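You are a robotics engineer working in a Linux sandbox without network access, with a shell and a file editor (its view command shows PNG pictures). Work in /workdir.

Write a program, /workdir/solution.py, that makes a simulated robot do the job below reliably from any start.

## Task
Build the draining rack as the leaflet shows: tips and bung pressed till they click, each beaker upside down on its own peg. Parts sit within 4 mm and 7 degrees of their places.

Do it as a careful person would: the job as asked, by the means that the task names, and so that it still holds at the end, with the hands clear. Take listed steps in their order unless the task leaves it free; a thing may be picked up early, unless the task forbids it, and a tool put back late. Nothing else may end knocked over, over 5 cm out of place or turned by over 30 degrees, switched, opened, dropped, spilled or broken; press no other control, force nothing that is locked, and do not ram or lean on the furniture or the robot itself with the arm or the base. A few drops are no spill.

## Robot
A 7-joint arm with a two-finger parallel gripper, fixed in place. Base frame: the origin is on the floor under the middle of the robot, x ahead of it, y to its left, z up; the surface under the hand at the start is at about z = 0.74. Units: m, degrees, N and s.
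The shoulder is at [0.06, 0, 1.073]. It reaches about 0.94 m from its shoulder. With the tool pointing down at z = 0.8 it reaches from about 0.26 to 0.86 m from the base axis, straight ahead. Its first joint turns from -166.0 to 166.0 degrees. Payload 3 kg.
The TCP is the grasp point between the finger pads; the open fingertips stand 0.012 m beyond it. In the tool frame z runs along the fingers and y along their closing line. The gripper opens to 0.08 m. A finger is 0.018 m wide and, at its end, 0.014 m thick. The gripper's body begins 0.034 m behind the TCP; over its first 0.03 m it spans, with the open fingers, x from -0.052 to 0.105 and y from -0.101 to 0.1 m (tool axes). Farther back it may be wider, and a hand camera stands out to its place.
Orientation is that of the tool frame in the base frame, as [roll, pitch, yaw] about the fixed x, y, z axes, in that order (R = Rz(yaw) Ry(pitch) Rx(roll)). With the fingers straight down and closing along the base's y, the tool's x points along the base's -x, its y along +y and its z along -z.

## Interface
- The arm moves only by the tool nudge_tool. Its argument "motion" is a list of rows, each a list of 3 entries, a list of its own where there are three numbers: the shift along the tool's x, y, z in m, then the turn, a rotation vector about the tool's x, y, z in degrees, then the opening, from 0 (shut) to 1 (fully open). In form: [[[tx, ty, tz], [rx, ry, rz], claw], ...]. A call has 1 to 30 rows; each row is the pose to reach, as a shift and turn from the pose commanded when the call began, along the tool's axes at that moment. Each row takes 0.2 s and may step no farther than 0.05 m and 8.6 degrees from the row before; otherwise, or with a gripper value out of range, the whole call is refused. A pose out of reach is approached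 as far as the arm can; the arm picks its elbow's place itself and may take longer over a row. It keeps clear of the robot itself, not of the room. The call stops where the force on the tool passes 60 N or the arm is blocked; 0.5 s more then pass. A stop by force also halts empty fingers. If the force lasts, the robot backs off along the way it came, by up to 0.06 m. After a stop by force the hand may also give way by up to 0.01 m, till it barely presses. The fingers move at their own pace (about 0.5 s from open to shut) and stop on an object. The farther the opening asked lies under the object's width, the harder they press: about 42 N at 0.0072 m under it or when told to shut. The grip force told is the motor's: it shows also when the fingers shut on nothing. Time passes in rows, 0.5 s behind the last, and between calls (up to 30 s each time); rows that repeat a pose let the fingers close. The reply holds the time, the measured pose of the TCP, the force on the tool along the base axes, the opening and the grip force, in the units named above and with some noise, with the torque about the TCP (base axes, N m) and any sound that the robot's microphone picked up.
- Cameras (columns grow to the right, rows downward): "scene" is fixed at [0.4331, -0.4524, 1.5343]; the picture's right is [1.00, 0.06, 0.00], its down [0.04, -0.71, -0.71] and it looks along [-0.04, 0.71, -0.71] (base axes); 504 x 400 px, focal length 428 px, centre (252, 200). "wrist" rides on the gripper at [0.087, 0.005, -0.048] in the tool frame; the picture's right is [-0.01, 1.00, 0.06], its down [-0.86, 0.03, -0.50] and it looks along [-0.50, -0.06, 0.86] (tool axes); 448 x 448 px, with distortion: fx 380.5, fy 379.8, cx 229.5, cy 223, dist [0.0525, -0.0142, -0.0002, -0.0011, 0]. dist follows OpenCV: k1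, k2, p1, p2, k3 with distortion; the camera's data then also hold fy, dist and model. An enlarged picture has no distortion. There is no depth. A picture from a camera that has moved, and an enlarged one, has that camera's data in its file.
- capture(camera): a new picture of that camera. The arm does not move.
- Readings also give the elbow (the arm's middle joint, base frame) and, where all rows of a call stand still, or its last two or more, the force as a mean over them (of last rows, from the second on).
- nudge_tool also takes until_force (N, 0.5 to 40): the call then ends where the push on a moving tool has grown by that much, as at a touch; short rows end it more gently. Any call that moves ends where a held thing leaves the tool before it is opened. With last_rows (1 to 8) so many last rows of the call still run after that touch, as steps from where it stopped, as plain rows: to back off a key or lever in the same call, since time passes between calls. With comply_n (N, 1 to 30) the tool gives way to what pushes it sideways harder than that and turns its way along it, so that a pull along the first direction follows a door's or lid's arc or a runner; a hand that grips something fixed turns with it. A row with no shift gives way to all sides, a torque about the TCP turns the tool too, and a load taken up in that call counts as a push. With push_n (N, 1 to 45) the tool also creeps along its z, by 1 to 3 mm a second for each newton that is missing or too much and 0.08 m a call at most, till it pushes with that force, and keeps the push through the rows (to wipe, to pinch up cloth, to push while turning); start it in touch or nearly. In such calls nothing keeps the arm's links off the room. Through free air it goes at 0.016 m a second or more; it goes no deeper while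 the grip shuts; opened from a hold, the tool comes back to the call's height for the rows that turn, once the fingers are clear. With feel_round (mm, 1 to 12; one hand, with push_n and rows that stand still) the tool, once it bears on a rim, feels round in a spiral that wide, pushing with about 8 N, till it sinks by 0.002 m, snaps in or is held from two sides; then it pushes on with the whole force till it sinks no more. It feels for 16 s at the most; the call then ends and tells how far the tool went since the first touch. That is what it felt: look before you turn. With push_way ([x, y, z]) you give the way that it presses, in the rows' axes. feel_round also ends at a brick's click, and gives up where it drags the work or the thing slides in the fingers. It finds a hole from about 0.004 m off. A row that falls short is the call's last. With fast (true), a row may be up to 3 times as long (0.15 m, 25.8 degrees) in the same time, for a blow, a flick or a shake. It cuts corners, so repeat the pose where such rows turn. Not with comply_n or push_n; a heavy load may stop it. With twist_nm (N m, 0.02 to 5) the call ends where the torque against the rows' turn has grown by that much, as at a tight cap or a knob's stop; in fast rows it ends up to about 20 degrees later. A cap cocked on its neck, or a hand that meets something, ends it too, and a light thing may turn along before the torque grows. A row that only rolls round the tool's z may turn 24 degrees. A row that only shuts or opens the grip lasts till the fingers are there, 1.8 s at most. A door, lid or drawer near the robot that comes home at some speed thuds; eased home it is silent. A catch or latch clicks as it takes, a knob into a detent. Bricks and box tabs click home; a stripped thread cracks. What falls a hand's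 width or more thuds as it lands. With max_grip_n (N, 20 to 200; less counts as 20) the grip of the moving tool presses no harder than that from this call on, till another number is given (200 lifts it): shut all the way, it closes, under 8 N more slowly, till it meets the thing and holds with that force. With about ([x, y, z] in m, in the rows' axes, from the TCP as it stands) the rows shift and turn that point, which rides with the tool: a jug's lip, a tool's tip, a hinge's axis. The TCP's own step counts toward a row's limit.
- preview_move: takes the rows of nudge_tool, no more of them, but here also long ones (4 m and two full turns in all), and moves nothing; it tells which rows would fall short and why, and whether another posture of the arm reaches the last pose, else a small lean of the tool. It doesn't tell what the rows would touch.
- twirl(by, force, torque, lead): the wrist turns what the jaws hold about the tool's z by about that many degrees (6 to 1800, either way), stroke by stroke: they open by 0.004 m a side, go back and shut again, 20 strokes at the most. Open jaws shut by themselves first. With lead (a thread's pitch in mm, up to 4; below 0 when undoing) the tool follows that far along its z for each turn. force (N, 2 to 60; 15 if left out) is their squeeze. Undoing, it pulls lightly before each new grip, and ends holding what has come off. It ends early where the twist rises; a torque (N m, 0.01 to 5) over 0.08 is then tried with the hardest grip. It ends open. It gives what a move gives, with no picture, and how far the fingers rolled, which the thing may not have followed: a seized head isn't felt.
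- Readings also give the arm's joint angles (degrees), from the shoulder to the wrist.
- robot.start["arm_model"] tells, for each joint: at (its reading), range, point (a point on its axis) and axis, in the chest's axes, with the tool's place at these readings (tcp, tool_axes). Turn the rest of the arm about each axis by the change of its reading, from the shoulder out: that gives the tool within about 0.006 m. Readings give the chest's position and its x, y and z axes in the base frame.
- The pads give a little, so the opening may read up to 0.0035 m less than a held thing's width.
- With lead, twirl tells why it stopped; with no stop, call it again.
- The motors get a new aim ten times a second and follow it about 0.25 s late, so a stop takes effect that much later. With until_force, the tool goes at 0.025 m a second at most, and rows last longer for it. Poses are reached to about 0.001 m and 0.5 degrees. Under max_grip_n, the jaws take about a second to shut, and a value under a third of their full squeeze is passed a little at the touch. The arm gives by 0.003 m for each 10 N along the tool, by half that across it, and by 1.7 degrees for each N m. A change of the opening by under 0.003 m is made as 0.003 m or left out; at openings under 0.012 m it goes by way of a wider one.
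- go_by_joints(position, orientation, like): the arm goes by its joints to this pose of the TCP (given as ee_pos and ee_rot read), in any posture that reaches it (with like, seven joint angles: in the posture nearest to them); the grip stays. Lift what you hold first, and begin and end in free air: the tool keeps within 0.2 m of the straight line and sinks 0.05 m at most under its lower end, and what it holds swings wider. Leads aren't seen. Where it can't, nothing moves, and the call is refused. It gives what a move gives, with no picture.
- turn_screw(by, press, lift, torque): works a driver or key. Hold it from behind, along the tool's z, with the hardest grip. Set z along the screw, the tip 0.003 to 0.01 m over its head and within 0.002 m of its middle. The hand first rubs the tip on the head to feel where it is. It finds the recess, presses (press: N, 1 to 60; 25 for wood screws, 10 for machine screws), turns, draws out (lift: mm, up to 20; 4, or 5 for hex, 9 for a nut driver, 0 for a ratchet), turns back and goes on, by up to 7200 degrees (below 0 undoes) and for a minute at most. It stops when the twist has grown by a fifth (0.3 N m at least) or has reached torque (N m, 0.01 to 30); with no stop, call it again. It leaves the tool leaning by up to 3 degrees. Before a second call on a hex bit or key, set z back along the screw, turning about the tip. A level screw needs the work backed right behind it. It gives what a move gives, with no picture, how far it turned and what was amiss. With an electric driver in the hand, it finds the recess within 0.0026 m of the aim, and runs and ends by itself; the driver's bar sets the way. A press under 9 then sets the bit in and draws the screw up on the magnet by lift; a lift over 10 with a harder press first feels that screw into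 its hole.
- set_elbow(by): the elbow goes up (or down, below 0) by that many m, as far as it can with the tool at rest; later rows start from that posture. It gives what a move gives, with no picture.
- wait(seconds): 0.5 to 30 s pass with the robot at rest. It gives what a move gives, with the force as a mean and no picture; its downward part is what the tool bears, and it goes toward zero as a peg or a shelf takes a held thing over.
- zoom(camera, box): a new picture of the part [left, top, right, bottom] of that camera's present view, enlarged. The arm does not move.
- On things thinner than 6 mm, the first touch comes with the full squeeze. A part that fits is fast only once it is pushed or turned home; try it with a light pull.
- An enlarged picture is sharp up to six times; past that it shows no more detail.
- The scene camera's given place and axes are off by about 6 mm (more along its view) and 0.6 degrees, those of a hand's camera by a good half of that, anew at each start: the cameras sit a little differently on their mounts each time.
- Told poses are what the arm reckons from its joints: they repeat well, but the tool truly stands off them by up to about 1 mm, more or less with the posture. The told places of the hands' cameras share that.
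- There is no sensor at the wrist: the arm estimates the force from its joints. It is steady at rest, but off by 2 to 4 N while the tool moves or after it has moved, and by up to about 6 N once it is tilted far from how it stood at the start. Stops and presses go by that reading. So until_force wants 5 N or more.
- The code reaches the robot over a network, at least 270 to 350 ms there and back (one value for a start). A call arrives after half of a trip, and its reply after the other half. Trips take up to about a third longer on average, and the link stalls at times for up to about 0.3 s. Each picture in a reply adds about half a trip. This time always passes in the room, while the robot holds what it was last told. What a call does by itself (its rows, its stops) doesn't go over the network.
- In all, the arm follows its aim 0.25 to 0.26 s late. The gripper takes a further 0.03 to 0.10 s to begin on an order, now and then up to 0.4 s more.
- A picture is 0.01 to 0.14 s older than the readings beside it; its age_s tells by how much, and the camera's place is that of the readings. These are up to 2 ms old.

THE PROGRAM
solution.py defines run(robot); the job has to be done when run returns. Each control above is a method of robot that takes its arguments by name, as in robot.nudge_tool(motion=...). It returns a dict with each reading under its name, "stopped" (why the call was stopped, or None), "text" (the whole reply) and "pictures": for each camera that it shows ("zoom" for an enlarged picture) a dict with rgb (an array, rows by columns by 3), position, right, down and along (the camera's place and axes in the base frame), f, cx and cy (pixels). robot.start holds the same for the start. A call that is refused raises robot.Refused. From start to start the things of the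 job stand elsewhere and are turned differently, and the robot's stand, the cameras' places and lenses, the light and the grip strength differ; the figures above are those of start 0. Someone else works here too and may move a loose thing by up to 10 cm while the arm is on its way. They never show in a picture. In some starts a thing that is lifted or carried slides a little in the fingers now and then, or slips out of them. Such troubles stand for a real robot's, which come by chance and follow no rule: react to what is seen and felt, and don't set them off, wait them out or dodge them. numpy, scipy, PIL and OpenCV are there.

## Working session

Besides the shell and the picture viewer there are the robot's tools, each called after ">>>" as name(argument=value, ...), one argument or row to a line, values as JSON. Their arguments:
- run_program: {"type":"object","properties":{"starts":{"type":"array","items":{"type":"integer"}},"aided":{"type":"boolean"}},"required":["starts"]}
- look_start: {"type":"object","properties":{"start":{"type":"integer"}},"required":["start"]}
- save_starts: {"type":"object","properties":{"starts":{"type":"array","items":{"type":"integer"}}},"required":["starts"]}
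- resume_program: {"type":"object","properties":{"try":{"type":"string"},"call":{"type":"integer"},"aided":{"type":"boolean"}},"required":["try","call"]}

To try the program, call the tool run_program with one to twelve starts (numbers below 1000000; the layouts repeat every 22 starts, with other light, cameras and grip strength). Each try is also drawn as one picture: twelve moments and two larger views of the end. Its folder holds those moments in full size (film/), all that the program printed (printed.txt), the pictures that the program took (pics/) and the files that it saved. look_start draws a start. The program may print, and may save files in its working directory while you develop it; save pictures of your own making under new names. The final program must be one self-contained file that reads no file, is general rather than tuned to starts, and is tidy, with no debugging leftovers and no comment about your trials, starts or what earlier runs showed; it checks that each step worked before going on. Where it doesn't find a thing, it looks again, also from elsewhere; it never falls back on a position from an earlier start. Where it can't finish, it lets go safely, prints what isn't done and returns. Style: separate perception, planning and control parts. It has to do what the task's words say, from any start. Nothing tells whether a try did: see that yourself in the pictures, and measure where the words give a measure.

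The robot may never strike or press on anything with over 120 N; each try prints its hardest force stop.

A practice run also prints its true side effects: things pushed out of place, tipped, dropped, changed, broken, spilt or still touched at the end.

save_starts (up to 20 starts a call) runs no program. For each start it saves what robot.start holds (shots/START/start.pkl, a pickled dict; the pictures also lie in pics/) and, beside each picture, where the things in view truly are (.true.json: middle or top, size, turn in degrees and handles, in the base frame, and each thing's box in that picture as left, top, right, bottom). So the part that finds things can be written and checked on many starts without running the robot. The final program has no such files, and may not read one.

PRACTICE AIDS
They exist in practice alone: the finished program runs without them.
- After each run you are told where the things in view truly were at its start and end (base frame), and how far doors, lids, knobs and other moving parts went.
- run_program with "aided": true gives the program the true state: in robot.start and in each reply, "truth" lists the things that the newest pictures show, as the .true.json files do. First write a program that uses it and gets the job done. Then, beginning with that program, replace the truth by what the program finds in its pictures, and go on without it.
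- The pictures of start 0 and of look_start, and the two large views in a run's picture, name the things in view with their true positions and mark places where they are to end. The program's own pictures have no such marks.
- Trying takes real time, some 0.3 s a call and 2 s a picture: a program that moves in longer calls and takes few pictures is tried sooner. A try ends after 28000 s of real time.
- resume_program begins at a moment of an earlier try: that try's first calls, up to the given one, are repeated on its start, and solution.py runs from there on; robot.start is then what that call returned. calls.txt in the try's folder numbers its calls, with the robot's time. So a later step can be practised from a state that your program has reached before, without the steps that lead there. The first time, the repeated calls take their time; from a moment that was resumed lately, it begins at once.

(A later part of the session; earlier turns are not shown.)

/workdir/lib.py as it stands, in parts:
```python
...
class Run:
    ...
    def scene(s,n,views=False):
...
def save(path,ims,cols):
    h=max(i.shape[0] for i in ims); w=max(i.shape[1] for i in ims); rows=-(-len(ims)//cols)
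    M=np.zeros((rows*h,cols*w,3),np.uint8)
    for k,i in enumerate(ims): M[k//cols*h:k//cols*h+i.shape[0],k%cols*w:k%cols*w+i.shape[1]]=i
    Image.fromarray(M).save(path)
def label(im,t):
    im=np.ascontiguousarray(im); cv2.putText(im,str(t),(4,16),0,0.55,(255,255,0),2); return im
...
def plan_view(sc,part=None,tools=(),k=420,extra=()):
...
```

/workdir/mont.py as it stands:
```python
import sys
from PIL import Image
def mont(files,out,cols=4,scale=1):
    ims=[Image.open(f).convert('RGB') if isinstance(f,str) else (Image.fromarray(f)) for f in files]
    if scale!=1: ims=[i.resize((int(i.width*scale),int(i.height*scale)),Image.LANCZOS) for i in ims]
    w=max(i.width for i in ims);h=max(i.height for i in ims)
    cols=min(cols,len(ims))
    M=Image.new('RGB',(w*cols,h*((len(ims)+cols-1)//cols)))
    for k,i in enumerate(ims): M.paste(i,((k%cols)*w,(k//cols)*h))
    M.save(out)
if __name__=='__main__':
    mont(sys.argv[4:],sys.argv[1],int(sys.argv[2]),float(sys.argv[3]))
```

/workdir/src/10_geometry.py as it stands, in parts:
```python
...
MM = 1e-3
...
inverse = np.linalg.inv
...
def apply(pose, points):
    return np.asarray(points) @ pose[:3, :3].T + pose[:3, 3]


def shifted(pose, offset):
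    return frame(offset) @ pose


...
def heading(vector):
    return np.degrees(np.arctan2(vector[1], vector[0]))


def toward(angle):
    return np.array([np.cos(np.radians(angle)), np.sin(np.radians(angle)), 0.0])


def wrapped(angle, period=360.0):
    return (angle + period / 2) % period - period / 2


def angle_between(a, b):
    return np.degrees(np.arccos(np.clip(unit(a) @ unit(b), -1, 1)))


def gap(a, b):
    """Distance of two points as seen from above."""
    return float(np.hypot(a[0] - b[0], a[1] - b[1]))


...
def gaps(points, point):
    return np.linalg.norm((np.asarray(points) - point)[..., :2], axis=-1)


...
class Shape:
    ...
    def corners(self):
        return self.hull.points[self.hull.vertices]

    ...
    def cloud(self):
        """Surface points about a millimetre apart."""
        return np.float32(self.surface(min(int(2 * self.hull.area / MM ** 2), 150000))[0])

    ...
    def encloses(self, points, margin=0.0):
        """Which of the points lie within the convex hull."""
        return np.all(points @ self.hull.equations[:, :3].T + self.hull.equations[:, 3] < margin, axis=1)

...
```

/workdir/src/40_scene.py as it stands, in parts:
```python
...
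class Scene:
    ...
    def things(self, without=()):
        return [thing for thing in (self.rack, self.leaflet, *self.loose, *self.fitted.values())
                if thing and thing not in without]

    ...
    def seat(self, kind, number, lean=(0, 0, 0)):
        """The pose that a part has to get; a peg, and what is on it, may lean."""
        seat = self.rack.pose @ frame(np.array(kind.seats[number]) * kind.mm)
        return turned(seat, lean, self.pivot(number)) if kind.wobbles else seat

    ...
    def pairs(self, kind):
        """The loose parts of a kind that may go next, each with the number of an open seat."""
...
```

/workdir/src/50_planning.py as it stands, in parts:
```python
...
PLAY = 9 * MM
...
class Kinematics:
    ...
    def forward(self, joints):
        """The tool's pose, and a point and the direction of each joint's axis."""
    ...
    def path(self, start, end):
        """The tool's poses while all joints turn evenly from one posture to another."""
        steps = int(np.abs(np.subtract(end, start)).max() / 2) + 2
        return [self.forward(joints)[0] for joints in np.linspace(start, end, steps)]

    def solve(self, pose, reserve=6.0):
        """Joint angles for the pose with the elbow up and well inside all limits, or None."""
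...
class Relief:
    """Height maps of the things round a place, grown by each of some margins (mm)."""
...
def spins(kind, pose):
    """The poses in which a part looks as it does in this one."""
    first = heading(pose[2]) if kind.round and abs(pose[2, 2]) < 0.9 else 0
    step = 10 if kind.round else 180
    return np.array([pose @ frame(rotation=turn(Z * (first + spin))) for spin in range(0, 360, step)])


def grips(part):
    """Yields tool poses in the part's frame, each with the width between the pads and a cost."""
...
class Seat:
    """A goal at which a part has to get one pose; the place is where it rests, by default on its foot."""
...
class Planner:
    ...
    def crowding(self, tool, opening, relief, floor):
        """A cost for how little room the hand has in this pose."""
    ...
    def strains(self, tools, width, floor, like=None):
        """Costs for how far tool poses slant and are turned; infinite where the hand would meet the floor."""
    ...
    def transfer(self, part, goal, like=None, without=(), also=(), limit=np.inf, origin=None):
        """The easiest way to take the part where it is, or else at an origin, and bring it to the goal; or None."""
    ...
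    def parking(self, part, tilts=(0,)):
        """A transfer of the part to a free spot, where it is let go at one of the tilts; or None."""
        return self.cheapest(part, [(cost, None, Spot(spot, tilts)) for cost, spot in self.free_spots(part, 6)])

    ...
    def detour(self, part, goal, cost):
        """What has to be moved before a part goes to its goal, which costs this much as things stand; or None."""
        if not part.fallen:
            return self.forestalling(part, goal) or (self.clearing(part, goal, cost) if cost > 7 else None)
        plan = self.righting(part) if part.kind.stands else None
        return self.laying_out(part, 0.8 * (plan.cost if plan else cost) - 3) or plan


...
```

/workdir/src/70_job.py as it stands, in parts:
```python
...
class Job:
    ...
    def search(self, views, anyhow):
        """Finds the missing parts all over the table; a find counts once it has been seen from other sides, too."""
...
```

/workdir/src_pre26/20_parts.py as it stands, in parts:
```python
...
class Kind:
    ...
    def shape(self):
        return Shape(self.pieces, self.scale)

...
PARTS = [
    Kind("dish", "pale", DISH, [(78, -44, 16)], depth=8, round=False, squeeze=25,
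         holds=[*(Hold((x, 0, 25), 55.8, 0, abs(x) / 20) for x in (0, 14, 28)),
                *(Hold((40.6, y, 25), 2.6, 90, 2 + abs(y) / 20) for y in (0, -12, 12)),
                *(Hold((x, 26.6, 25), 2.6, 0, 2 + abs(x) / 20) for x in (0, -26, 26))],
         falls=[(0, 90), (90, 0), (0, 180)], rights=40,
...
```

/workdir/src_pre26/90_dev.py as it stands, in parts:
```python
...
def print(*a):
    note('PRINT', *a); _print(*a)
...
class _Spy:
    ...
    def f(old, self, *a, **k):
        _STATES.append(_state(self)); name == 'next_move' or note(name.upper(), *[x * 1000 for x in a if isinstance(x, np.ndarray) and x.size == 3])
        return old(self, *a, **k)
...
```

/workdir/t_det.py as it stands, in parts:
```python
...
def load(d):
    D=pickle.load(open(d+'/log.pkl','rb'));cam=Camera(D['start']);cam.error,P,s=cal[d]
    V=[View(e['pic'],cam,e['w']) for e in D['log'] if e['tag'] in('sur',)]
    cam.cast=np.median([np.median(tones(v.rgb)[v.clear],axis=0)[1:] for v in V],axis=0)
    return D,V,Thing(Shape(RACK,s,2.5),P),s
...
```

```bash
cd /workdir && cat > t52.py <<'EOF'
from lib import *
r=Run('035_start52')
for st in r.states: print(st['n'],[(k,np.round(p[:3,3]*1000)) for k,p,h in st['loose'] if k=='dish'])
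n=r.states[-1]['n']
sc=[r.scene(s['n']) for s in r.states if any(k=='dish' for k,p,h in s['loose'])][-1]
pl=Planner(r.kin,r.camera,sc)
dish=[p for p in sc.loose if p.kind.name=='dish'][0]
im=plan_view(sc,dish,k=900)
Image.fromarray(im).save('/tmp/s.png')
for o in sc.loose:
    if gap(o.middle,dish.middle)<0.15: print(o.kind.name, apply(inverse(dish.pose),o.middle)*1000, heading((inverse(dish.pose)@o.pose)[:3,0]))
EOF
python3 t52.py; grep -h "no longer where" runs/*/printed.txt | sort | uniq -c | sort -rn | head -40
```

```text
50 [('dish', array([483., -21., 734.]))]
50 [('dish', array([483., -21., 734.]))]
55 []
63 [('dish', array([522., -10., 734.]))]
64 []
72 [('dish', array([522., -10., 734.]))]
73 []
81 [('dish', array([522., -10., 734.]))]
82 []
91 [('dish', array([522., -10., 734.]))]
92 []
101 [('dish', array([522., -10., 734.]))]
102 []
111 [('dish', array([522., -10., 734.]))]
grate [-118.04  -10.37   17.08] -28.715780807591987
hoop [-21.04 -81.37  43.19] 11.075996556569837
hoop [ 25.28 -72.43  43.62] 11.22900190166971
hoop [ 71.63 -62.99  43.47] 10.752550798297458
dish [-0.    0.   11.35] 1.3603432859222543e-15
      7 Setback at the tip: the tip is no longer where it was
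      4 Setback at the pot: the pot is no longer where it was
      3 Setback at the dish: the dish is no longer where it was
      3 Setback at the beaker: the beaker is no longer where it was
      2 tip 1: the tip is no longer where it was
      2 dish 1: the dish is no longer where it was
      2 Setback at the grate: the grate is no longer where it was
      2 Setback at the bung: the bung is no longer where it was
      1 tip 4: the tip is no longer where it was
      1 tip 3: the tip is no longer where it was
      1 tip 2: the tip is no longer where it was
      1 peg 2: the peg is no longer where it was
      1 bung 1: the beaker is no longer where it was
      1 Setback at the hoop: the beaker is no longer where it was
      1 Setback at the bung: the beaker is no longer where it was
```

View /tmp/s.png

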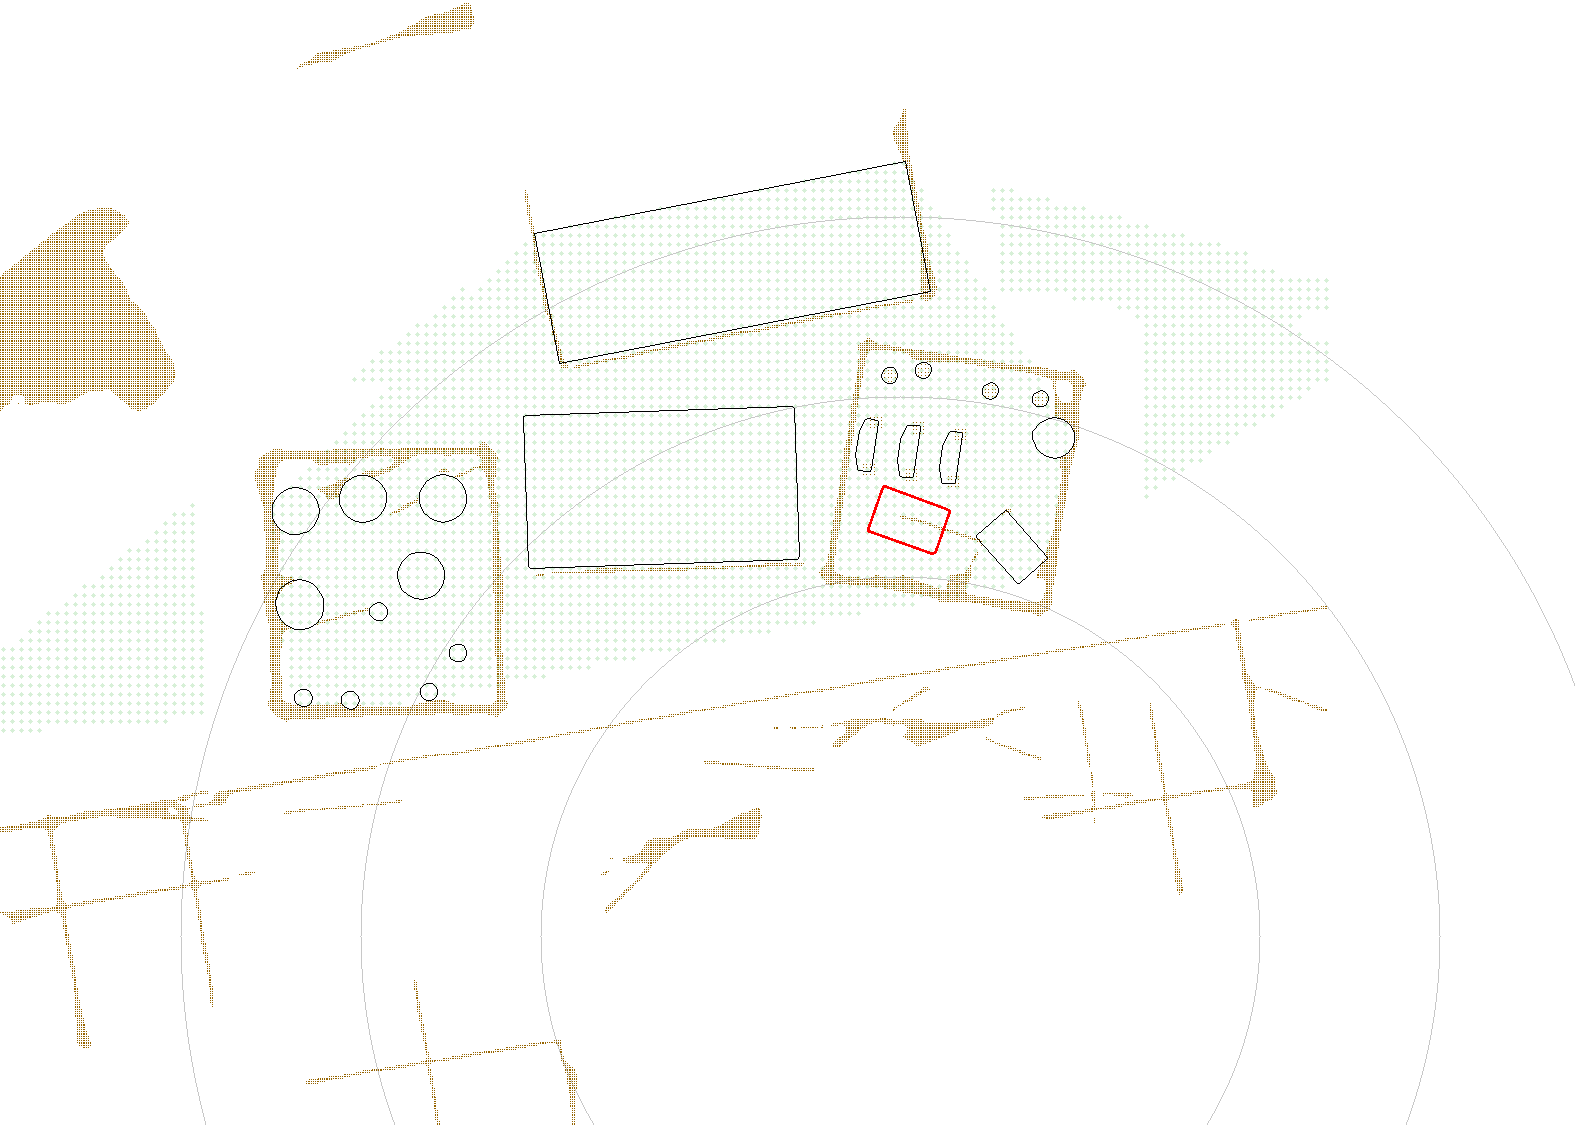

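```bash
cd /workdir && cat >> t52.py <<'EOF'
print(r.kin.limits.T)
others=sc.things([dish]); here=Relief(others,0,dish.middle); floor=dish.corners[:,2].min()
for grip,width,cost in grips(dish):
    if abs(grip[0,3])<0.035: continue
    for k,pose in enumerate(spins(dish.kind,dish.pose)):
        tool=pose@grip
        c=pl.crowding(tool,width+PLAY,here,floor)
        if np.isfinite(c):
            print(grip[:3,3]*1000,k,'pitch %.0f'%angle_between(grip[:3,2],-Z),'cam heading %.0f'%heading(tool[:3,0]),'crowd %.1f'%c,'strain %.1f'%pl.strains(tool[None],width,floor)[0],pl.kinematics.solve(tool),pl.kinematics.solve(tool,-5))
EOF
python3 t52.py | tail -n +20
```

```text
[[-164.  -99. -164.    6. -164.  -33. -209.]
 [ 164.   99.  164.  174.  164.  179.  119.]]
[38.26  0.   23.56] 1 pitch 10 cam heading 160 crowd 4.5 strain 0.3 None None
[38.26  0.   23.56] 1 pitch 20 cam heading 160 crowd 1.4 strain 0.7 None None
[38.26  0.   23.56] 0 pitch 20 cam heading 160 crowd 4.0 strain 0.7 None None
[38.26  0.   23.56] 0 pitch 30 cam heading -20 crowd 5.5 strain 1.4 [  -0.02   28.43    0.    132.5  -134.03   13.69  -27.94] [  -0.02   28.43    0.    132.5  -134.03   13.69  -27.94]
[38.26  0.   23.56] 1 pitch 30 cam heading -20 crowd 4.5 strain 1.4 None None
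[38.26  0.   23.56] 0 pitch 40 cam heading -20 crowd 2.3 strain 2.2 [   4.     27.17    0.    136.66 -143.7    26.06  -14.87] [   4.     27.17    0.    136.66 -143.7    26.06  -14.87]
[38.26  0.   23.56] 1 pitch 40 cam heading -20 crowd 9.5 strain 2.2 None None
[38.26  0.   23.56] 0 pitch 47 cam heading -20 crowd 3.5 strain 2.9 [   6.45   27.03    0.    139.81 -146.29   35.73   -9.98] [   6.45   27.03    0.    139.81 -146.29   35.73   -9.98]
[ 38.26 -11.31  23.56] 1 pitch 0 cam heading 160 crowd 2.5 strain 0.2 None [ -5.53  23.99   0.   145.98  -0.47   9.89  14.68]
[ 38.26 -11.31  23.56] 1 pitch 10 cam heading 160 crowd 0.7 strain 0.3 None None
[ 38.26 -11.31  23.56] 1 pitch 20 cam heading 160 crowd 0.2 strain 0.7 None None
[ 38.26 -11.31  23.56] 1 pitch 30 cam heading -20 crowd 0.7 strain 1.4 None None
[ 38.26 -11.31  23.56] 0 pitch 40 cam heading -20 crowd 4.0 strain 2.2 [   3.21   28.06    0.    134.79 -143.66   25.13  -15.75] [   3.21   28.06    0.    134.79 -143.66   25.13  -15.75]
[ 38.26 -11.31  23.56] 1 pitch 40 cam heading -20 crowd 2.8 strain 2.2 None None
[ 38.26 -11.31  23.56] 0 pitch 47 cam heading -20 crowd 2.2 strain 2.9 [   5.6    27.84    0.    137.99 -146.56   34.78  -10.65] [   5.6    27.84    0.    137.99 -146.56   34.78  -10.65]
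[38.26 11.31 23.56] 0 pitch 10 cam heading 160 crowd 4.0 strain 0.3 None [ -4.05  27.34   0.   141.01 -55.99   3.35  71.39]
[38.26 11.31 23.56] 1 pitch 20 cam heading 160 crowd 13.1 strain 0.7 None None
[38.26 11.31 23.56] 0 pitch 20 cam heading 160 crowd 0.7 strain 0.7 None None
[38.26 11.31 23.56] 0 pitch 30 cam heading -20 crowd 4.0 strain 1.4 [   0.76   27.52    0.    134.26 -134.99   14.45  -26.19] [   0.76   27.52    0.    134.26 -134.99   14.45  -26.19]
[38.26 11.31 23.56] 1 pitch 30 cam heading -20 crowd 8.1 strain 1.4 None None
[38.26 11.31 23.56] 0 pitch 40 cam heading -20 crowd 2.8 strain 2.2 [   4.82   26.3     0.    138.49 -143.7    26.97  -13.99] [   4.82   26.3     0.    138.49 -143.7    26.97  -13.99]
[38.26 11.31 23.56] 1 pitch 40 cam heading -20 crowd 3.8 strain 2.2 None None
[38.26 11.31 23.56] 1 pitch 47 cam heading -20 crowd 6.1 strain 2.9 None None
```

```bash
cd /workdir && cat > t_moves.py <<'EOF'
from lib import *
import re
for d in sorted(glob.glob('runs/*')):
    try: txt=open(d+'/printed.txt').read()
    except: continue
    if 'no longer where' not in txt or not os.path.exists(d+'/dev.pkl'): continue
    try: r=Run(d)
    except Exception as e: continue
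    if not r.states or 'first' not in r.states[0]: continue
    first=r.states[0]['first']; seen=[]
    dev=open(d+'/dev.txt').read()
    if 'FORCED' in dev or 'DROP' in dev: continue
    for st in r.states:
        for k,p,h in st['loose']:
            same=[q for kk,q,_ in first if kk==k]
            dist=min(gap(p[:3,3],q[:3,3]) for q in same) if same else 0
            if 0.012<dist<0.11 and p[2,2]>0.95 and not any(kk==k and gap(p[:3,3],q)<0.01 for kk,q in seen) and ('the %s is no longer'%k) in txt and p[2,3]<st['rack'][2,3]+0.01:
                seen.append((k,p[:3,3]))
                keep=r.states; r.states=[st]; sc=r.scene(st['n']); r.states=keep
                part=min((t for t in sc.loose if t.kind.name==k),key=lambda t:gap(t.pose[:3,3],p[:3,3]))
                pts=apply(part.pose,part.shape.cloud[::10])[:,:2]
                cl=min((cKDTree(apply(t.pose,t.shape.cloud[::10])[:,:2]).query(pts)[0].min(),t.kind.name if t.kind else 'rack') for t in sc.things([part]))
                gone=[q for q in same if not any(kk==k and gap(pp[:3,3],q[:3,3])<0.008 for kk,pp,_ in st['loose'])]
                q=min(gone or same,key=lambda q:gap(p[:3,3],q[:3,3]))
                print(d[5:],st['n'],k,'moved %.0f turn %.0f clear %.0f %s'%(gap(p[:3,3],q[:3,3])*1000,wrapped(heading(p[:3,0])-heading(q[:3,0]),180),cl[0]*1000,cl[1]))
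EOF
python3 t_moves.py 2>&1 | grep -v '^pics' | tail -40; nproc
```

```text
014_start23 265 pot moved 19 turn -3 clear 26 beaker
014_start24 64 dish moved 30 turn -0 clear 33 hoop
014_start30 146 beaker moved 30 turn -3 clear 27 beaker
020_start36 358 tip moved 55 turn 1 clear 159 tip
020_start45 85 beaker moved 86 turn -11 clear 17 pot
020_start51 119 grate moved 67 turn -1 clear 11 hoop
020_start55 210 pot moved 63 turn -1 clear 11 tip
020_start56 201 pot moved 59 turn 4 clear 24 tip
025_start18 400 tip moved 51 turn -1 clear 67 beaker
025_start31 365 tip moved 56 turn -0 clear 71 tip
025_start46 64 dish moved 31 turn -0 clear 27 hoop
035_start20 432 beaker moved 18 turn -2 clear 56 beaker
035_start20 432 beaker moved 45 turn 5 clear 56 beaker
035_start20 473 beaker moved 48 turn -4 clear 25 rack
035_start42 210 pot moved 75 turn 3 clear 30 beaker
035_start42 510 beaker moved 20 turn -12 clear 62 beaker
035_start52 63 dish moved 41 turn 0 clear 16 hoop
2
```

```bash
cd /workdir && cat > t_mc.py <<'EOF'
from lib import *
import lib, re
lib.note=lambda *a:None
kinds=sys.argv[1].split(','); N=int(sys.argv[2]); part_of=int(sys.argv[3]); out=sys.argv[4]
lay={}
for d in sorted(glob.glob('runs/02[05]_*')+glob.glob('runs/035_*')):
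    if os.path.exists(d+'/dev.pkl') and 'is built' in open(d+'/printed.txt').read(): lay[int(re.search(r'start(\d+)',d).group(1))%22]=d
def moved_scene(r,name,seed):
    rng=np.random.default_rng(seed)
    order=[k.name for k in PARTS]; need={k.name:len(k.seats) for k in PARTS}
    sts=[st for st in r.states if next((k for k in order if sum(f[0]==k for f in st['fitted'])<need[k]),None)==name and len(st['loose'])+len(st['fitted'])==20]
    if not sts: return None
    st=sts[rng.integers(len(sts))] if need[name]>1 else sts[0]
    keep=r.states; r.states=[st]; sc=r.scene(st['n']); r.states=keep
    kind=sc.kinds[name]; pairs=sc.pairs(kind); part=pairs[rng.integers(len(pairs))][0]
    tree=cKDTree(np.vstack([apply(t.pose,t.shape.cloud[::10])[:,:2] for t in sc.things([part])]))
    tab=cKDTree(sc.table[:,:2]); p0=part.pose
    for _ in range(200):
        pose=shifted(p0,toward(rng.uniform(0,360))*rng.uniform(0.025,0.1))
        pts=apply(pose,part.shape.cloud[::10])[:,:2]
        if tree.query(pts)[0].min()<0.008 or tab.query(pose[:2,3])[0]>0.01: continue
        b=apply(inverse(pose),sc.bumps[gaps(sc.bumps,pose[:3,3])<0.06]); b[:,2]=3*MM
        if part.shape.encloses(b).sum()>25: continue
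        part.pose=pose; return sc,kind,part
if __name__=='__main__':
  res=[]
  for L,d in sorted(lay.items()):
    if L%2!=part_of: continue
    r=Run(d)
    for name in kinds:
        for i in range(N):
            m=moved_scene(r,name,L*1000+i)
            if not m: continue
            sc,kind,part=m; pl=Planner(r.kin,r.camera,sc); t=time.time()
            number=[n for p,n in sc.pairs(kind) if p is part][0]
            goal=Seat(sc.seat(kind,number)); plan=pl.transfer(part,goal); cost=plan.cost if plan else np.inf
            det=pl.detour(part,goal,cost) if cost>7 else None
            res.append((name,L,i,cost,det and det.part.kind.name,time.time()-t))
    pickle.dump(res,open(out,'wb'))
EOF
(timeout 560 python3 t_mc.py dish,bung,grate,pot,insert,tip,beaker 8 0 /tmp/mc0.pkl > /tmp/mc0.txt 2>&1 &) ; timeout 560 python3 t_mc.py dish,bung,grate,pot,insert,tip,beaker 8 1 /tmp/mc1.pkl > /tmp/mc1.txt 2>&1; sleep 5; tail -3 /tmp/mc0.txt /tmp/mc1.txt
cat > mcs.py <<'EOF'
import pickle,numpy as np,sys
R=pickle.load(open('/tmp/mc0.pkl','rb'))+pickle.load(open('/tmp/mc1.pkl','rb'))
print('layouts',sorted({r[1] for r in R}))
for k in dict.fromkeys(r[0] for r in R):
    a=[r for r in R if r[0]==k]
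    print(k,len(a),'detour',sum(bool(r[4]) for r in a),'costly>12',sum(12<r[3]<np.inf and not r[4] for r in a),'none',[(r[1],r[2]) for r in a if r[3]==np.inf and not r[4]],'t %.1f'%max(r[5] for r in a))
EOF
python3 mcs.py
```

```text
layouts [0, 1, 2, 4, 6, 7, 8, 9, 11, 12, 13, 14, 15, 16, 17, 19, 21]
dish 132 detour 5 costly>12 12 none [(0, 2), (0, 5), (0, 7), (6, 0), (6, 1), (6, 4), (6, 6)] t 2.2
bung 136 detour 29 costly>12 0 none [] t 3.6
pot 135 detour 0 costly>12 0 none [] t 11.4
insert 136 detour 0 costly>12 0 none [] t 0.3
tip 136 detour 33 costly>12 8 none [(9, 5)] t 10.4
beaker 136 detour 0 costly>12 0 none [(14, 1), (14, 2), (17, 5)] t 6.0
grate 128 detour 6 costly>12 1 none [] t 1.2tail: option used in invalid context -- 3
```

```bash
cd /workdir && cat > t_mc2.py <<'EOF'
import sys; a=sys.argv[1:]; sys.argv=['','dish','1','0','/tmp/x']
from t_mc import *
ims=[]
for c in a:
    name,L,i=c.split(','); L=int(L); i=int(i)
    r=Run(lay[L]); sc,kind,part=moved_scene(r,name,L*1000+i)
    ims.append(label(plan_view(sc,part,k=330),c))
save('/tmp/s.png',ims,3)
EOF
python3 t_mc2.py dish,0,2 dish,0,5 dish,0,7 dish,6,0 dish,6,1 dish,6,4 dish,6,6 tip,9,5 beaker,14,1 beaker,14,2 beaker,17,5
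```

```text
(no output)
```

View /tmp/s.png

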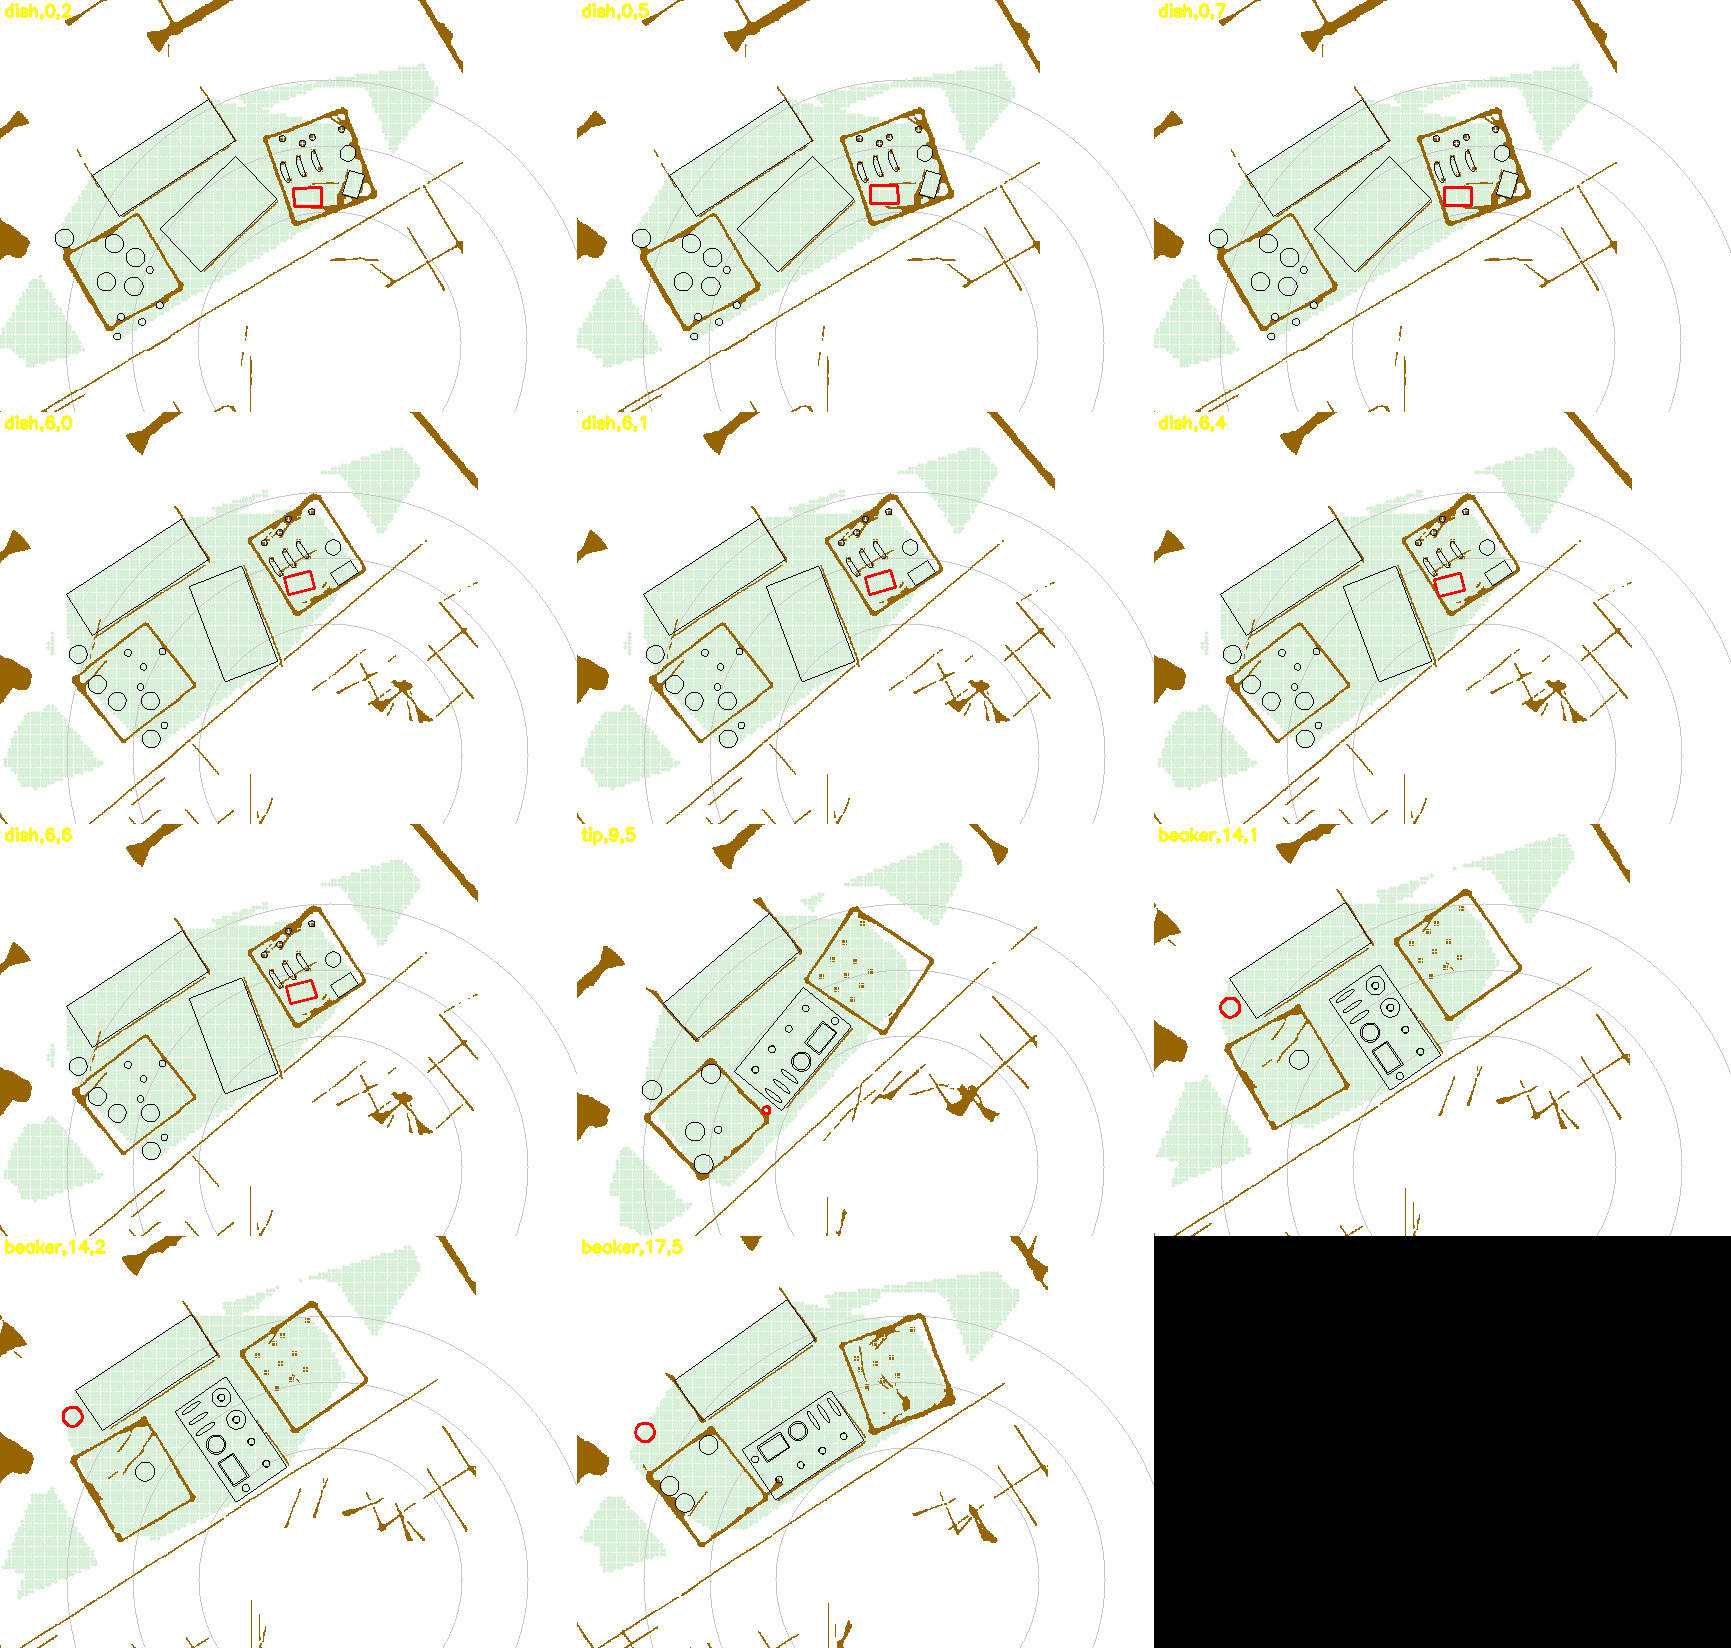

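```bash
cd /workdir && cp -r src src_035 && cat > t_ik.py <<'EOF'
import sys; a=sys.argv[1:]; sys.argv=['','dish','1','0','/tmp/x']
from t_mc import *
old=Kinematics.solve
def loose(self,pose,reserve=6.0):
    bearing = heading(pose[:3, 3] - self.shoulder)
    joints = np.array([bearing, 20, 0, 100, 0, 60, wrapped(bearing + 135 - heading(pose[:3, 1])) - 45])
    w=np.array([1,1,1,1,0.4,1,1])
    for _ in range(20):
        tool, lines = self.forward(joints)
        error = np.r_[(pose - tool)[:3, 3], 0.2 * cv2.Rodrigues(pose[:3, :3] @ tool[:3, :3].T)[0].ravel()]
        if np.linalg.norm(error) < 1e-4:
            joints[6] = wrapped(joints[6] + 45) - 45
            inside = np.all((joints > self.limits[:, 0] + 5 + reserve) & (joints < self.limits[:, 1] - 5 - reserve))
            return joints if inside and joints[3] > 30 + reserve else None
        slopes = np.c_[np.cross(lines[:, 1], tool[:3, 3] - lines[:, 0]), 0.2 * lines[:, 1]].T*w
        step = w*np.degrees(slopes.T @ np.linalg.solve(slopes @ slopes.T + 1e-5 * np.eye(6), error))
        joints = joints + step * min(1, 25 / np.abs(step).max())
Kinematics.solve=loose
for c in a:
    name,L,i=c.split(','); L=int(L); i=int(i)
    if L==52:
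        r=Run('035_start52'); sc=r.scene(63); part=[p for p in sc.loose if p.kind.name=='dish'][0]; kind=part.kind
    else:
        r=Run(lay[L]); sc,kind,part=moved_scene(r,name,L*1000+i)
    pl=Planner(r.kin,r.camera,sc); number=[n for p,n in sc.pairs(kind) if p is part][0]
    for what,plan in ('seat',pl.transfer(part,Seat(sc.seat(kind,number)))),('park',pl.parking(part)):
        print(c,what,plan and ('%.1f'%plan.cost,plan.grip[:3,3]*1000,'pitch %.0f'%angle_between(plan.grip[:3,2],-Z),r.kin.solve(part.pose@plan.grip).round()))
EOF
python3 t_ik.py dish,52,0 dish,0,2 dish,0,5 dish,0,7 dish,6,0 dish,6,1 dish,6,4 dish,6,6 tip,9,5 beaker,14,1 beaker,17,5
```

```text
dish,52,0 seat ('7.8', array([-38.26,  11.31,  23.56]), 'pitch 0', array([ -6.,  24.,   0., 146.,   0.,  10.,  14.]))
dish,52,0 park ('4.3', array([-38.26,  11.31,  23.56]), 'pitch 10', array([  2.,  25.,  -7., 151.,  -5.,  -5.,  20.]))
dish,0,2 seat ('15.8', array([40.43, 11.95, 24.9 ]), 'pitch 20', array([ 37.,  29., -22., 154., -10., -21.,  29.]))
dish,0,2 park ('2.8', array([-40.43,  11.95,  24.9 ]), 'pitch 0', array([  4.,  21.,  -0., 148.,  -0.,  10.,   3.]))
dish,0,5 seat ('16.1', array([40.43, 11.95, 24.9 ]), 'pitch 20', array([ 36.,  29., -21., 153., -10., -20.,  28.]))
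dish,0,5 park ('2.8', array([-40.43,  11.95,  24.9 ]), 'pitch 0', array([  4.,  22.,  -0., 147.,  -0.,  10.,   3.]))
dish,0,7 seat ('16.3', array([40.43, 11.95, 24.9 ]), 'pitch 20', array([ 40.,  29., -23., 153., -11., -20.,  31.]))
dish,0,7 park ('2.8', array([-40.43,  11.95,  24.9 ]), 'pitch 0', array([  5.,  22.,  -0., 148.,  -0.,  10.,   5.]))
dish,6,0 seat ('12.8', array([-38.95,  11.51,  23.98]), 'pitch 10', array([  8.,  32.,  -2., 123.,  -1.,  35.,  -8.]))
dish,6,0 park ('3.6', array([-38.95,  11.51,  23.98]), 'pitch 0', array([  6.,  30.,  -0., 130.,  -0.,  20.,  -9.]))
dish,6,1 seat ('12.8', array([-38.95,  11.51,  23.98]), 'pitch 10', array([  7.,  32.,  -2., 123.,  -2.,  35.,  -9.]))
dish,6,1 park ('3.4', array([-38.95,  11.51,  23.98]), 'pitch 0', array([  5.,  30.,  -0., 130.,  -0.,  21., -10.]))
dish,6,4 seat ('11.4', array([-38.95,  11.51,  23.98]), 'pitch 10', array([  9.,  31.,  -2., 124.,  -1.,  35.,  -6.]))
dish,6,4 park ('3.6', array([-38.95,  11.51,  23.98]), 'pitch 0', array([  8.,  29.,  -0., 131.,  -0.,  20.,  -8.]))
dish,6,6 seat None
dish,6,6 park ('4.3', array([-38.95,  11.51,  23.98]), 'pitch 10', array([  2.,  30.,   3., 134.,   2.,   6., -13.]))
tip,9,5 seat None
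tip,9,5 park None
beaker,14,1 seat None
beaker,14,1 park None
beaker,17,5 seat None
beaker,17,5 park None
```

```bash
cd /workdir && sed 's/^Kinematics.solve=loose//' t_ik.py > t_ik0.py && python3 t_ik0.py dish,52,0 dish,0,2 dish,0,5 dish,0,7 dish,6,0 dish,6,1 dish,6,4 dish,6,6 | grep park
cat > t_j6.py <<'EOF'
from lib import *
J=[]
for d in sorted(glob.glob('runs/02[05]_*')+glob.glob('runs/035_*')):
    try: D=pickle.load(open(d+'/dev.pkl','rb'))
    except: continue
    j=np.array([c[2]['joint angles'] for c in D['calls'] if 'joint angles' in c[2]]); J.append(j)
J=np.vstack(J); print(len(J)); print(np.percentile(J,[0,0.1,1,50,99,99.9,100],axis=0).round())
print(J[J[:,5]<8][:12].round())
EOF
python3 t_j6.py; grep -h "TAKE dish" runs/02[05]_*/dev.txt runs/035*/dev.txt | awk '{print $(NF-7),$(NF-6),$(NF-5),$(NF-4),$(NF-3),$(NF-2)}' | sort -k2 -n | tr '\n' ';'
```

```text
dish,52,0 park ('10.5', array([38.26, -0.  , 23.56]), 'pitch 40', array([   4.,   27.,    0.,  137., -144.,   26.,  -15.]))
dish,0,2 park ('4.3', array([-40.43,  11.95,  24.9 ]), 'pitch 10', array([  4.,  22.,   0., 142.,   1.,  25.,   2.]))
dish,0,5 park ('7.6', array([-40.43,  11.95,  24.9 ]), 'pitch 10', array([  4.,  23.,   0., 141.,   1.,  26.,   2.]))
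dish,0,7 park ('4.3', array([-40.43,  11.95,  24.9 ]), 'pitch 10', array([  5.,  22.,   0., 142.,   1.,  25.,   3.]))
dish,6,0 park ('3.6', array([-38.95,  11.51,  23.98]), 'pitch 0', array([  6.,  30.,   0., 130.,  -1.,  20.,  -9.]))
dish,6,1 park ('3.4', array([-38.95,  11.51,  23.98]), 'pitch 0', array([  4.,  30.,   0., 130.,  -1.,  21., -10.]))
dish,6,4 park ('3.6', array([-38.95,  11.51,  23.98]), 'pitch 0', array([  7.,  29.,   0., 131.,  -1.,  20.,  -7.]))
dish,6,6 park ('6.9', array([-38.95,  11.51,  23.98]), 'pitch 0', array([  5.,  31.,   0., 128.,  -1.,  21., -10.]))
11093
[[ -62.  -46.  -52.   34.  -61.    4. -196.]
 [ -54.  -32.  -43.   38.  -56.   10. -192.]
 [ -37.  -14.  -35.   46.  -31.   14. -168.]
 [  35.   24.    0.  121.   -0.   39.  -40.]
 [  93.   68.   31.  156.   35.   94.   93.]
 [ 114.   78.   42.  162.   49.   99.  105.]
 [ 118.   84.   76.  163.   68.  110.  109.]]
[[ -41.   20.   21.  143.   63.    7. -104.]
 [ -44.   24.   24.  141.   68.    4. -109.]
 [ -44.   24.   24.  141.   68.    4. -109.]]
cost 1.7 pitch 0 w 56;cost 1.7 pitch 0 w 56;cost 1.8 pitch 0 w 58;cost 2.0 pitch 0 w 58;cost 2.0 pitch 0 w 58;cost 2.9 pitch 0 w 56;cost 3.3 pitch 0 w 55;cost 3.3 pitch 0 w 56;cost 3.3 pitch 0 w 56;cost 3.5 pitch 0 w 53;cost 3.5 pitch 0 w 53;cost 3.5 pitch 0 w 53;cost 3.6 pitch 0 w 54;cost 3.6 pitch 0 w 54;cost 4.1 pitch 0 w 3;cost 4.1 pitch 0 w 52;cost 4.3 pitch 10 w 57;cost 4.4 pitch 0 w 3;cost 4.4 pitch 0 w 3;cost 4.6 pitch 0 w 3;cost 5.0 pitch 10 w 53;cost 5.2 pitch 0 w 2;cost 5.2 pitch 0 w 3;cost 5.2 pitch 0 w 3;cost 5.2 pitch 0 w 3;cost 6.3 pitch 0 w 2;cost 6.3 pitch 0 w 2;cost 6.8 pitch 10 w 56;cost 6.9 pitch 10 w 3;cost 7.6 pitch 10 w 2;cost 7.8 pitch 0 w 2;cost 7.8 pitch 0 w 2;cost 9.8 pitch 0 w 2;
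```

```bash
cd /workdir && cat > t_j6.py <<'EOF'
from lib import *
for d in sorted(glob.glob('runs/*')):
    try: D=pickle.load(open(d+'/dev.pkl','rb'))
    except: continue
    j=np.array([[i,*c[2]['joint angles']] for i,c in enumerate(D['calls']) if 'joint angles' in c[2]])
    if not len(j): continue
    odd=j[(np.abs(j[:,5])>85)|(j[:,6]<3)]
    if len(odd): print(d[5:],len(odd),odd[np.abs(odd[:,5]).argmax()].round(),odd[odd[:,6].argmin()].round())
EOF
python3 t_j6.py; grep -l "short" runs/*/dev.txt | head; grep -h "fell short\|falls short\|as far as" runs/*/dev.txt | cut -c1-260 | head -5
```

```text
013_start7 5 [438.  71.  31. -22. 114. -41.   1.  58.] [434.  79.  54. -32. 107. -39. -13.  69.]
014_start24 2 [564.  30.  13.  -7. 139. -90.  26. -48.] [564.  30.  13.  -7. 139. -90.  26. -48.]
023_start2 11 [798.  52.  18. -29. 138. -92.  22. -42.] [798.  52.  18. -29. 138. -92.  22. -42.]
023_start7 9 [230. -21.  -3.  37. 154. 101.  72.  29.] [223. -18.  31.  31. 144.  98.  62.   7.]
024_start12 5 [ 781.   83.   32.   -5.  128. -108.   32.  -29.] [ 782.   82.   27.   -5.  130. -105.   31.  -33.]
024_start13 6 [ 627.   65.   28.   -5.  129. -114.   52.  -19.] [ 625.   65.   20.   -6.  132. -111.   50.  -26.]
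024_start23 6 [191.  81.  66.  15.  66. -98.  74. -53.] [191.  81.  66.  15.  66. -98.  74. -53.]
024_start24 16 [ 732.    3.   29.   35.  156. -129.   89.  -10.] [512. -56.  52.  60. 137.  36. -15. -99.]
024_start28 32 [ 381.   13.   32.   29.  138. -155.   65.  -20.] [818.  26.  73. -55.  94. -54. -16. -65.]
024_start29 4 [ 342.   -8.   42.   -4.   99.   99.   34. -126.] [ 344.   -7.   35.   -5.  102.   93.   33. -119.]
024_start30 10 [ 511.  -41.   40.   52.  127.   95.   15. -157.] [ 508.  -42.   39.   53.  128.   94.   15. -154.]
runs/020_start55/dev.txt
runs/023_start1/dev.txt
runs/023_start2/dev.txt
runs/023_start3/dev.txt
runs/023_start4/dev.txt
runs/023_start49/dev.txt
runs/023_start6/dev.txt
runs/023_start7/dev.txt
runs/023_start8/dev.txt
runs/023_start9/dev.txt
 18   > nudge 6  t28 [-169.2  401.6 1095.5] F [ 0.3 -0.2  0.9] w80.0 g0 j3 16 out of reach, approached as far as the arm can: row 5 (row 5: the arm would meet the robot's body; short by 0.009 m and 1.0 degrees)
559   > nudge 6  t1356 [ 701.2  -25.5 1289.7] F [0.1 0.9 1.1] w79.7 g0 j3 -0 out of reach, approached as far as the arm can: row 3 (row 3: the arm is stretched; short by 0.005 m and 0.0 degrees)
560   > nudge 6  t1358 [ 699.3  -24.5 1290.9] F [2.6 0.6 2.2] w79.7 g0 j3 -1 out of reach, approached as far as the arm can: row 2 (row 2: the arm is stretched; short by 0.009 m and 0.0 degrees)
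969   > nudge 6  t2145 [ 702.   -25.8 1289.1] F [1.6 2.1 0.9] w80.0 g0 j3 -0 out of reach, approached as far as the arm can: row 3 (row 3: the arm is stretched; short by 0.006 m and 0.0 degrees)
970   > nudge 6  t2146 [ 700.9  -26.1 1290.4] F [ 1.6  1.6 -0.9] w80.0 g0 j3 0 out of reach, approached as far as the arm can: row 2 (row 2: the arm is stretched; short by 0.008 m and 0.0 degrees)
```

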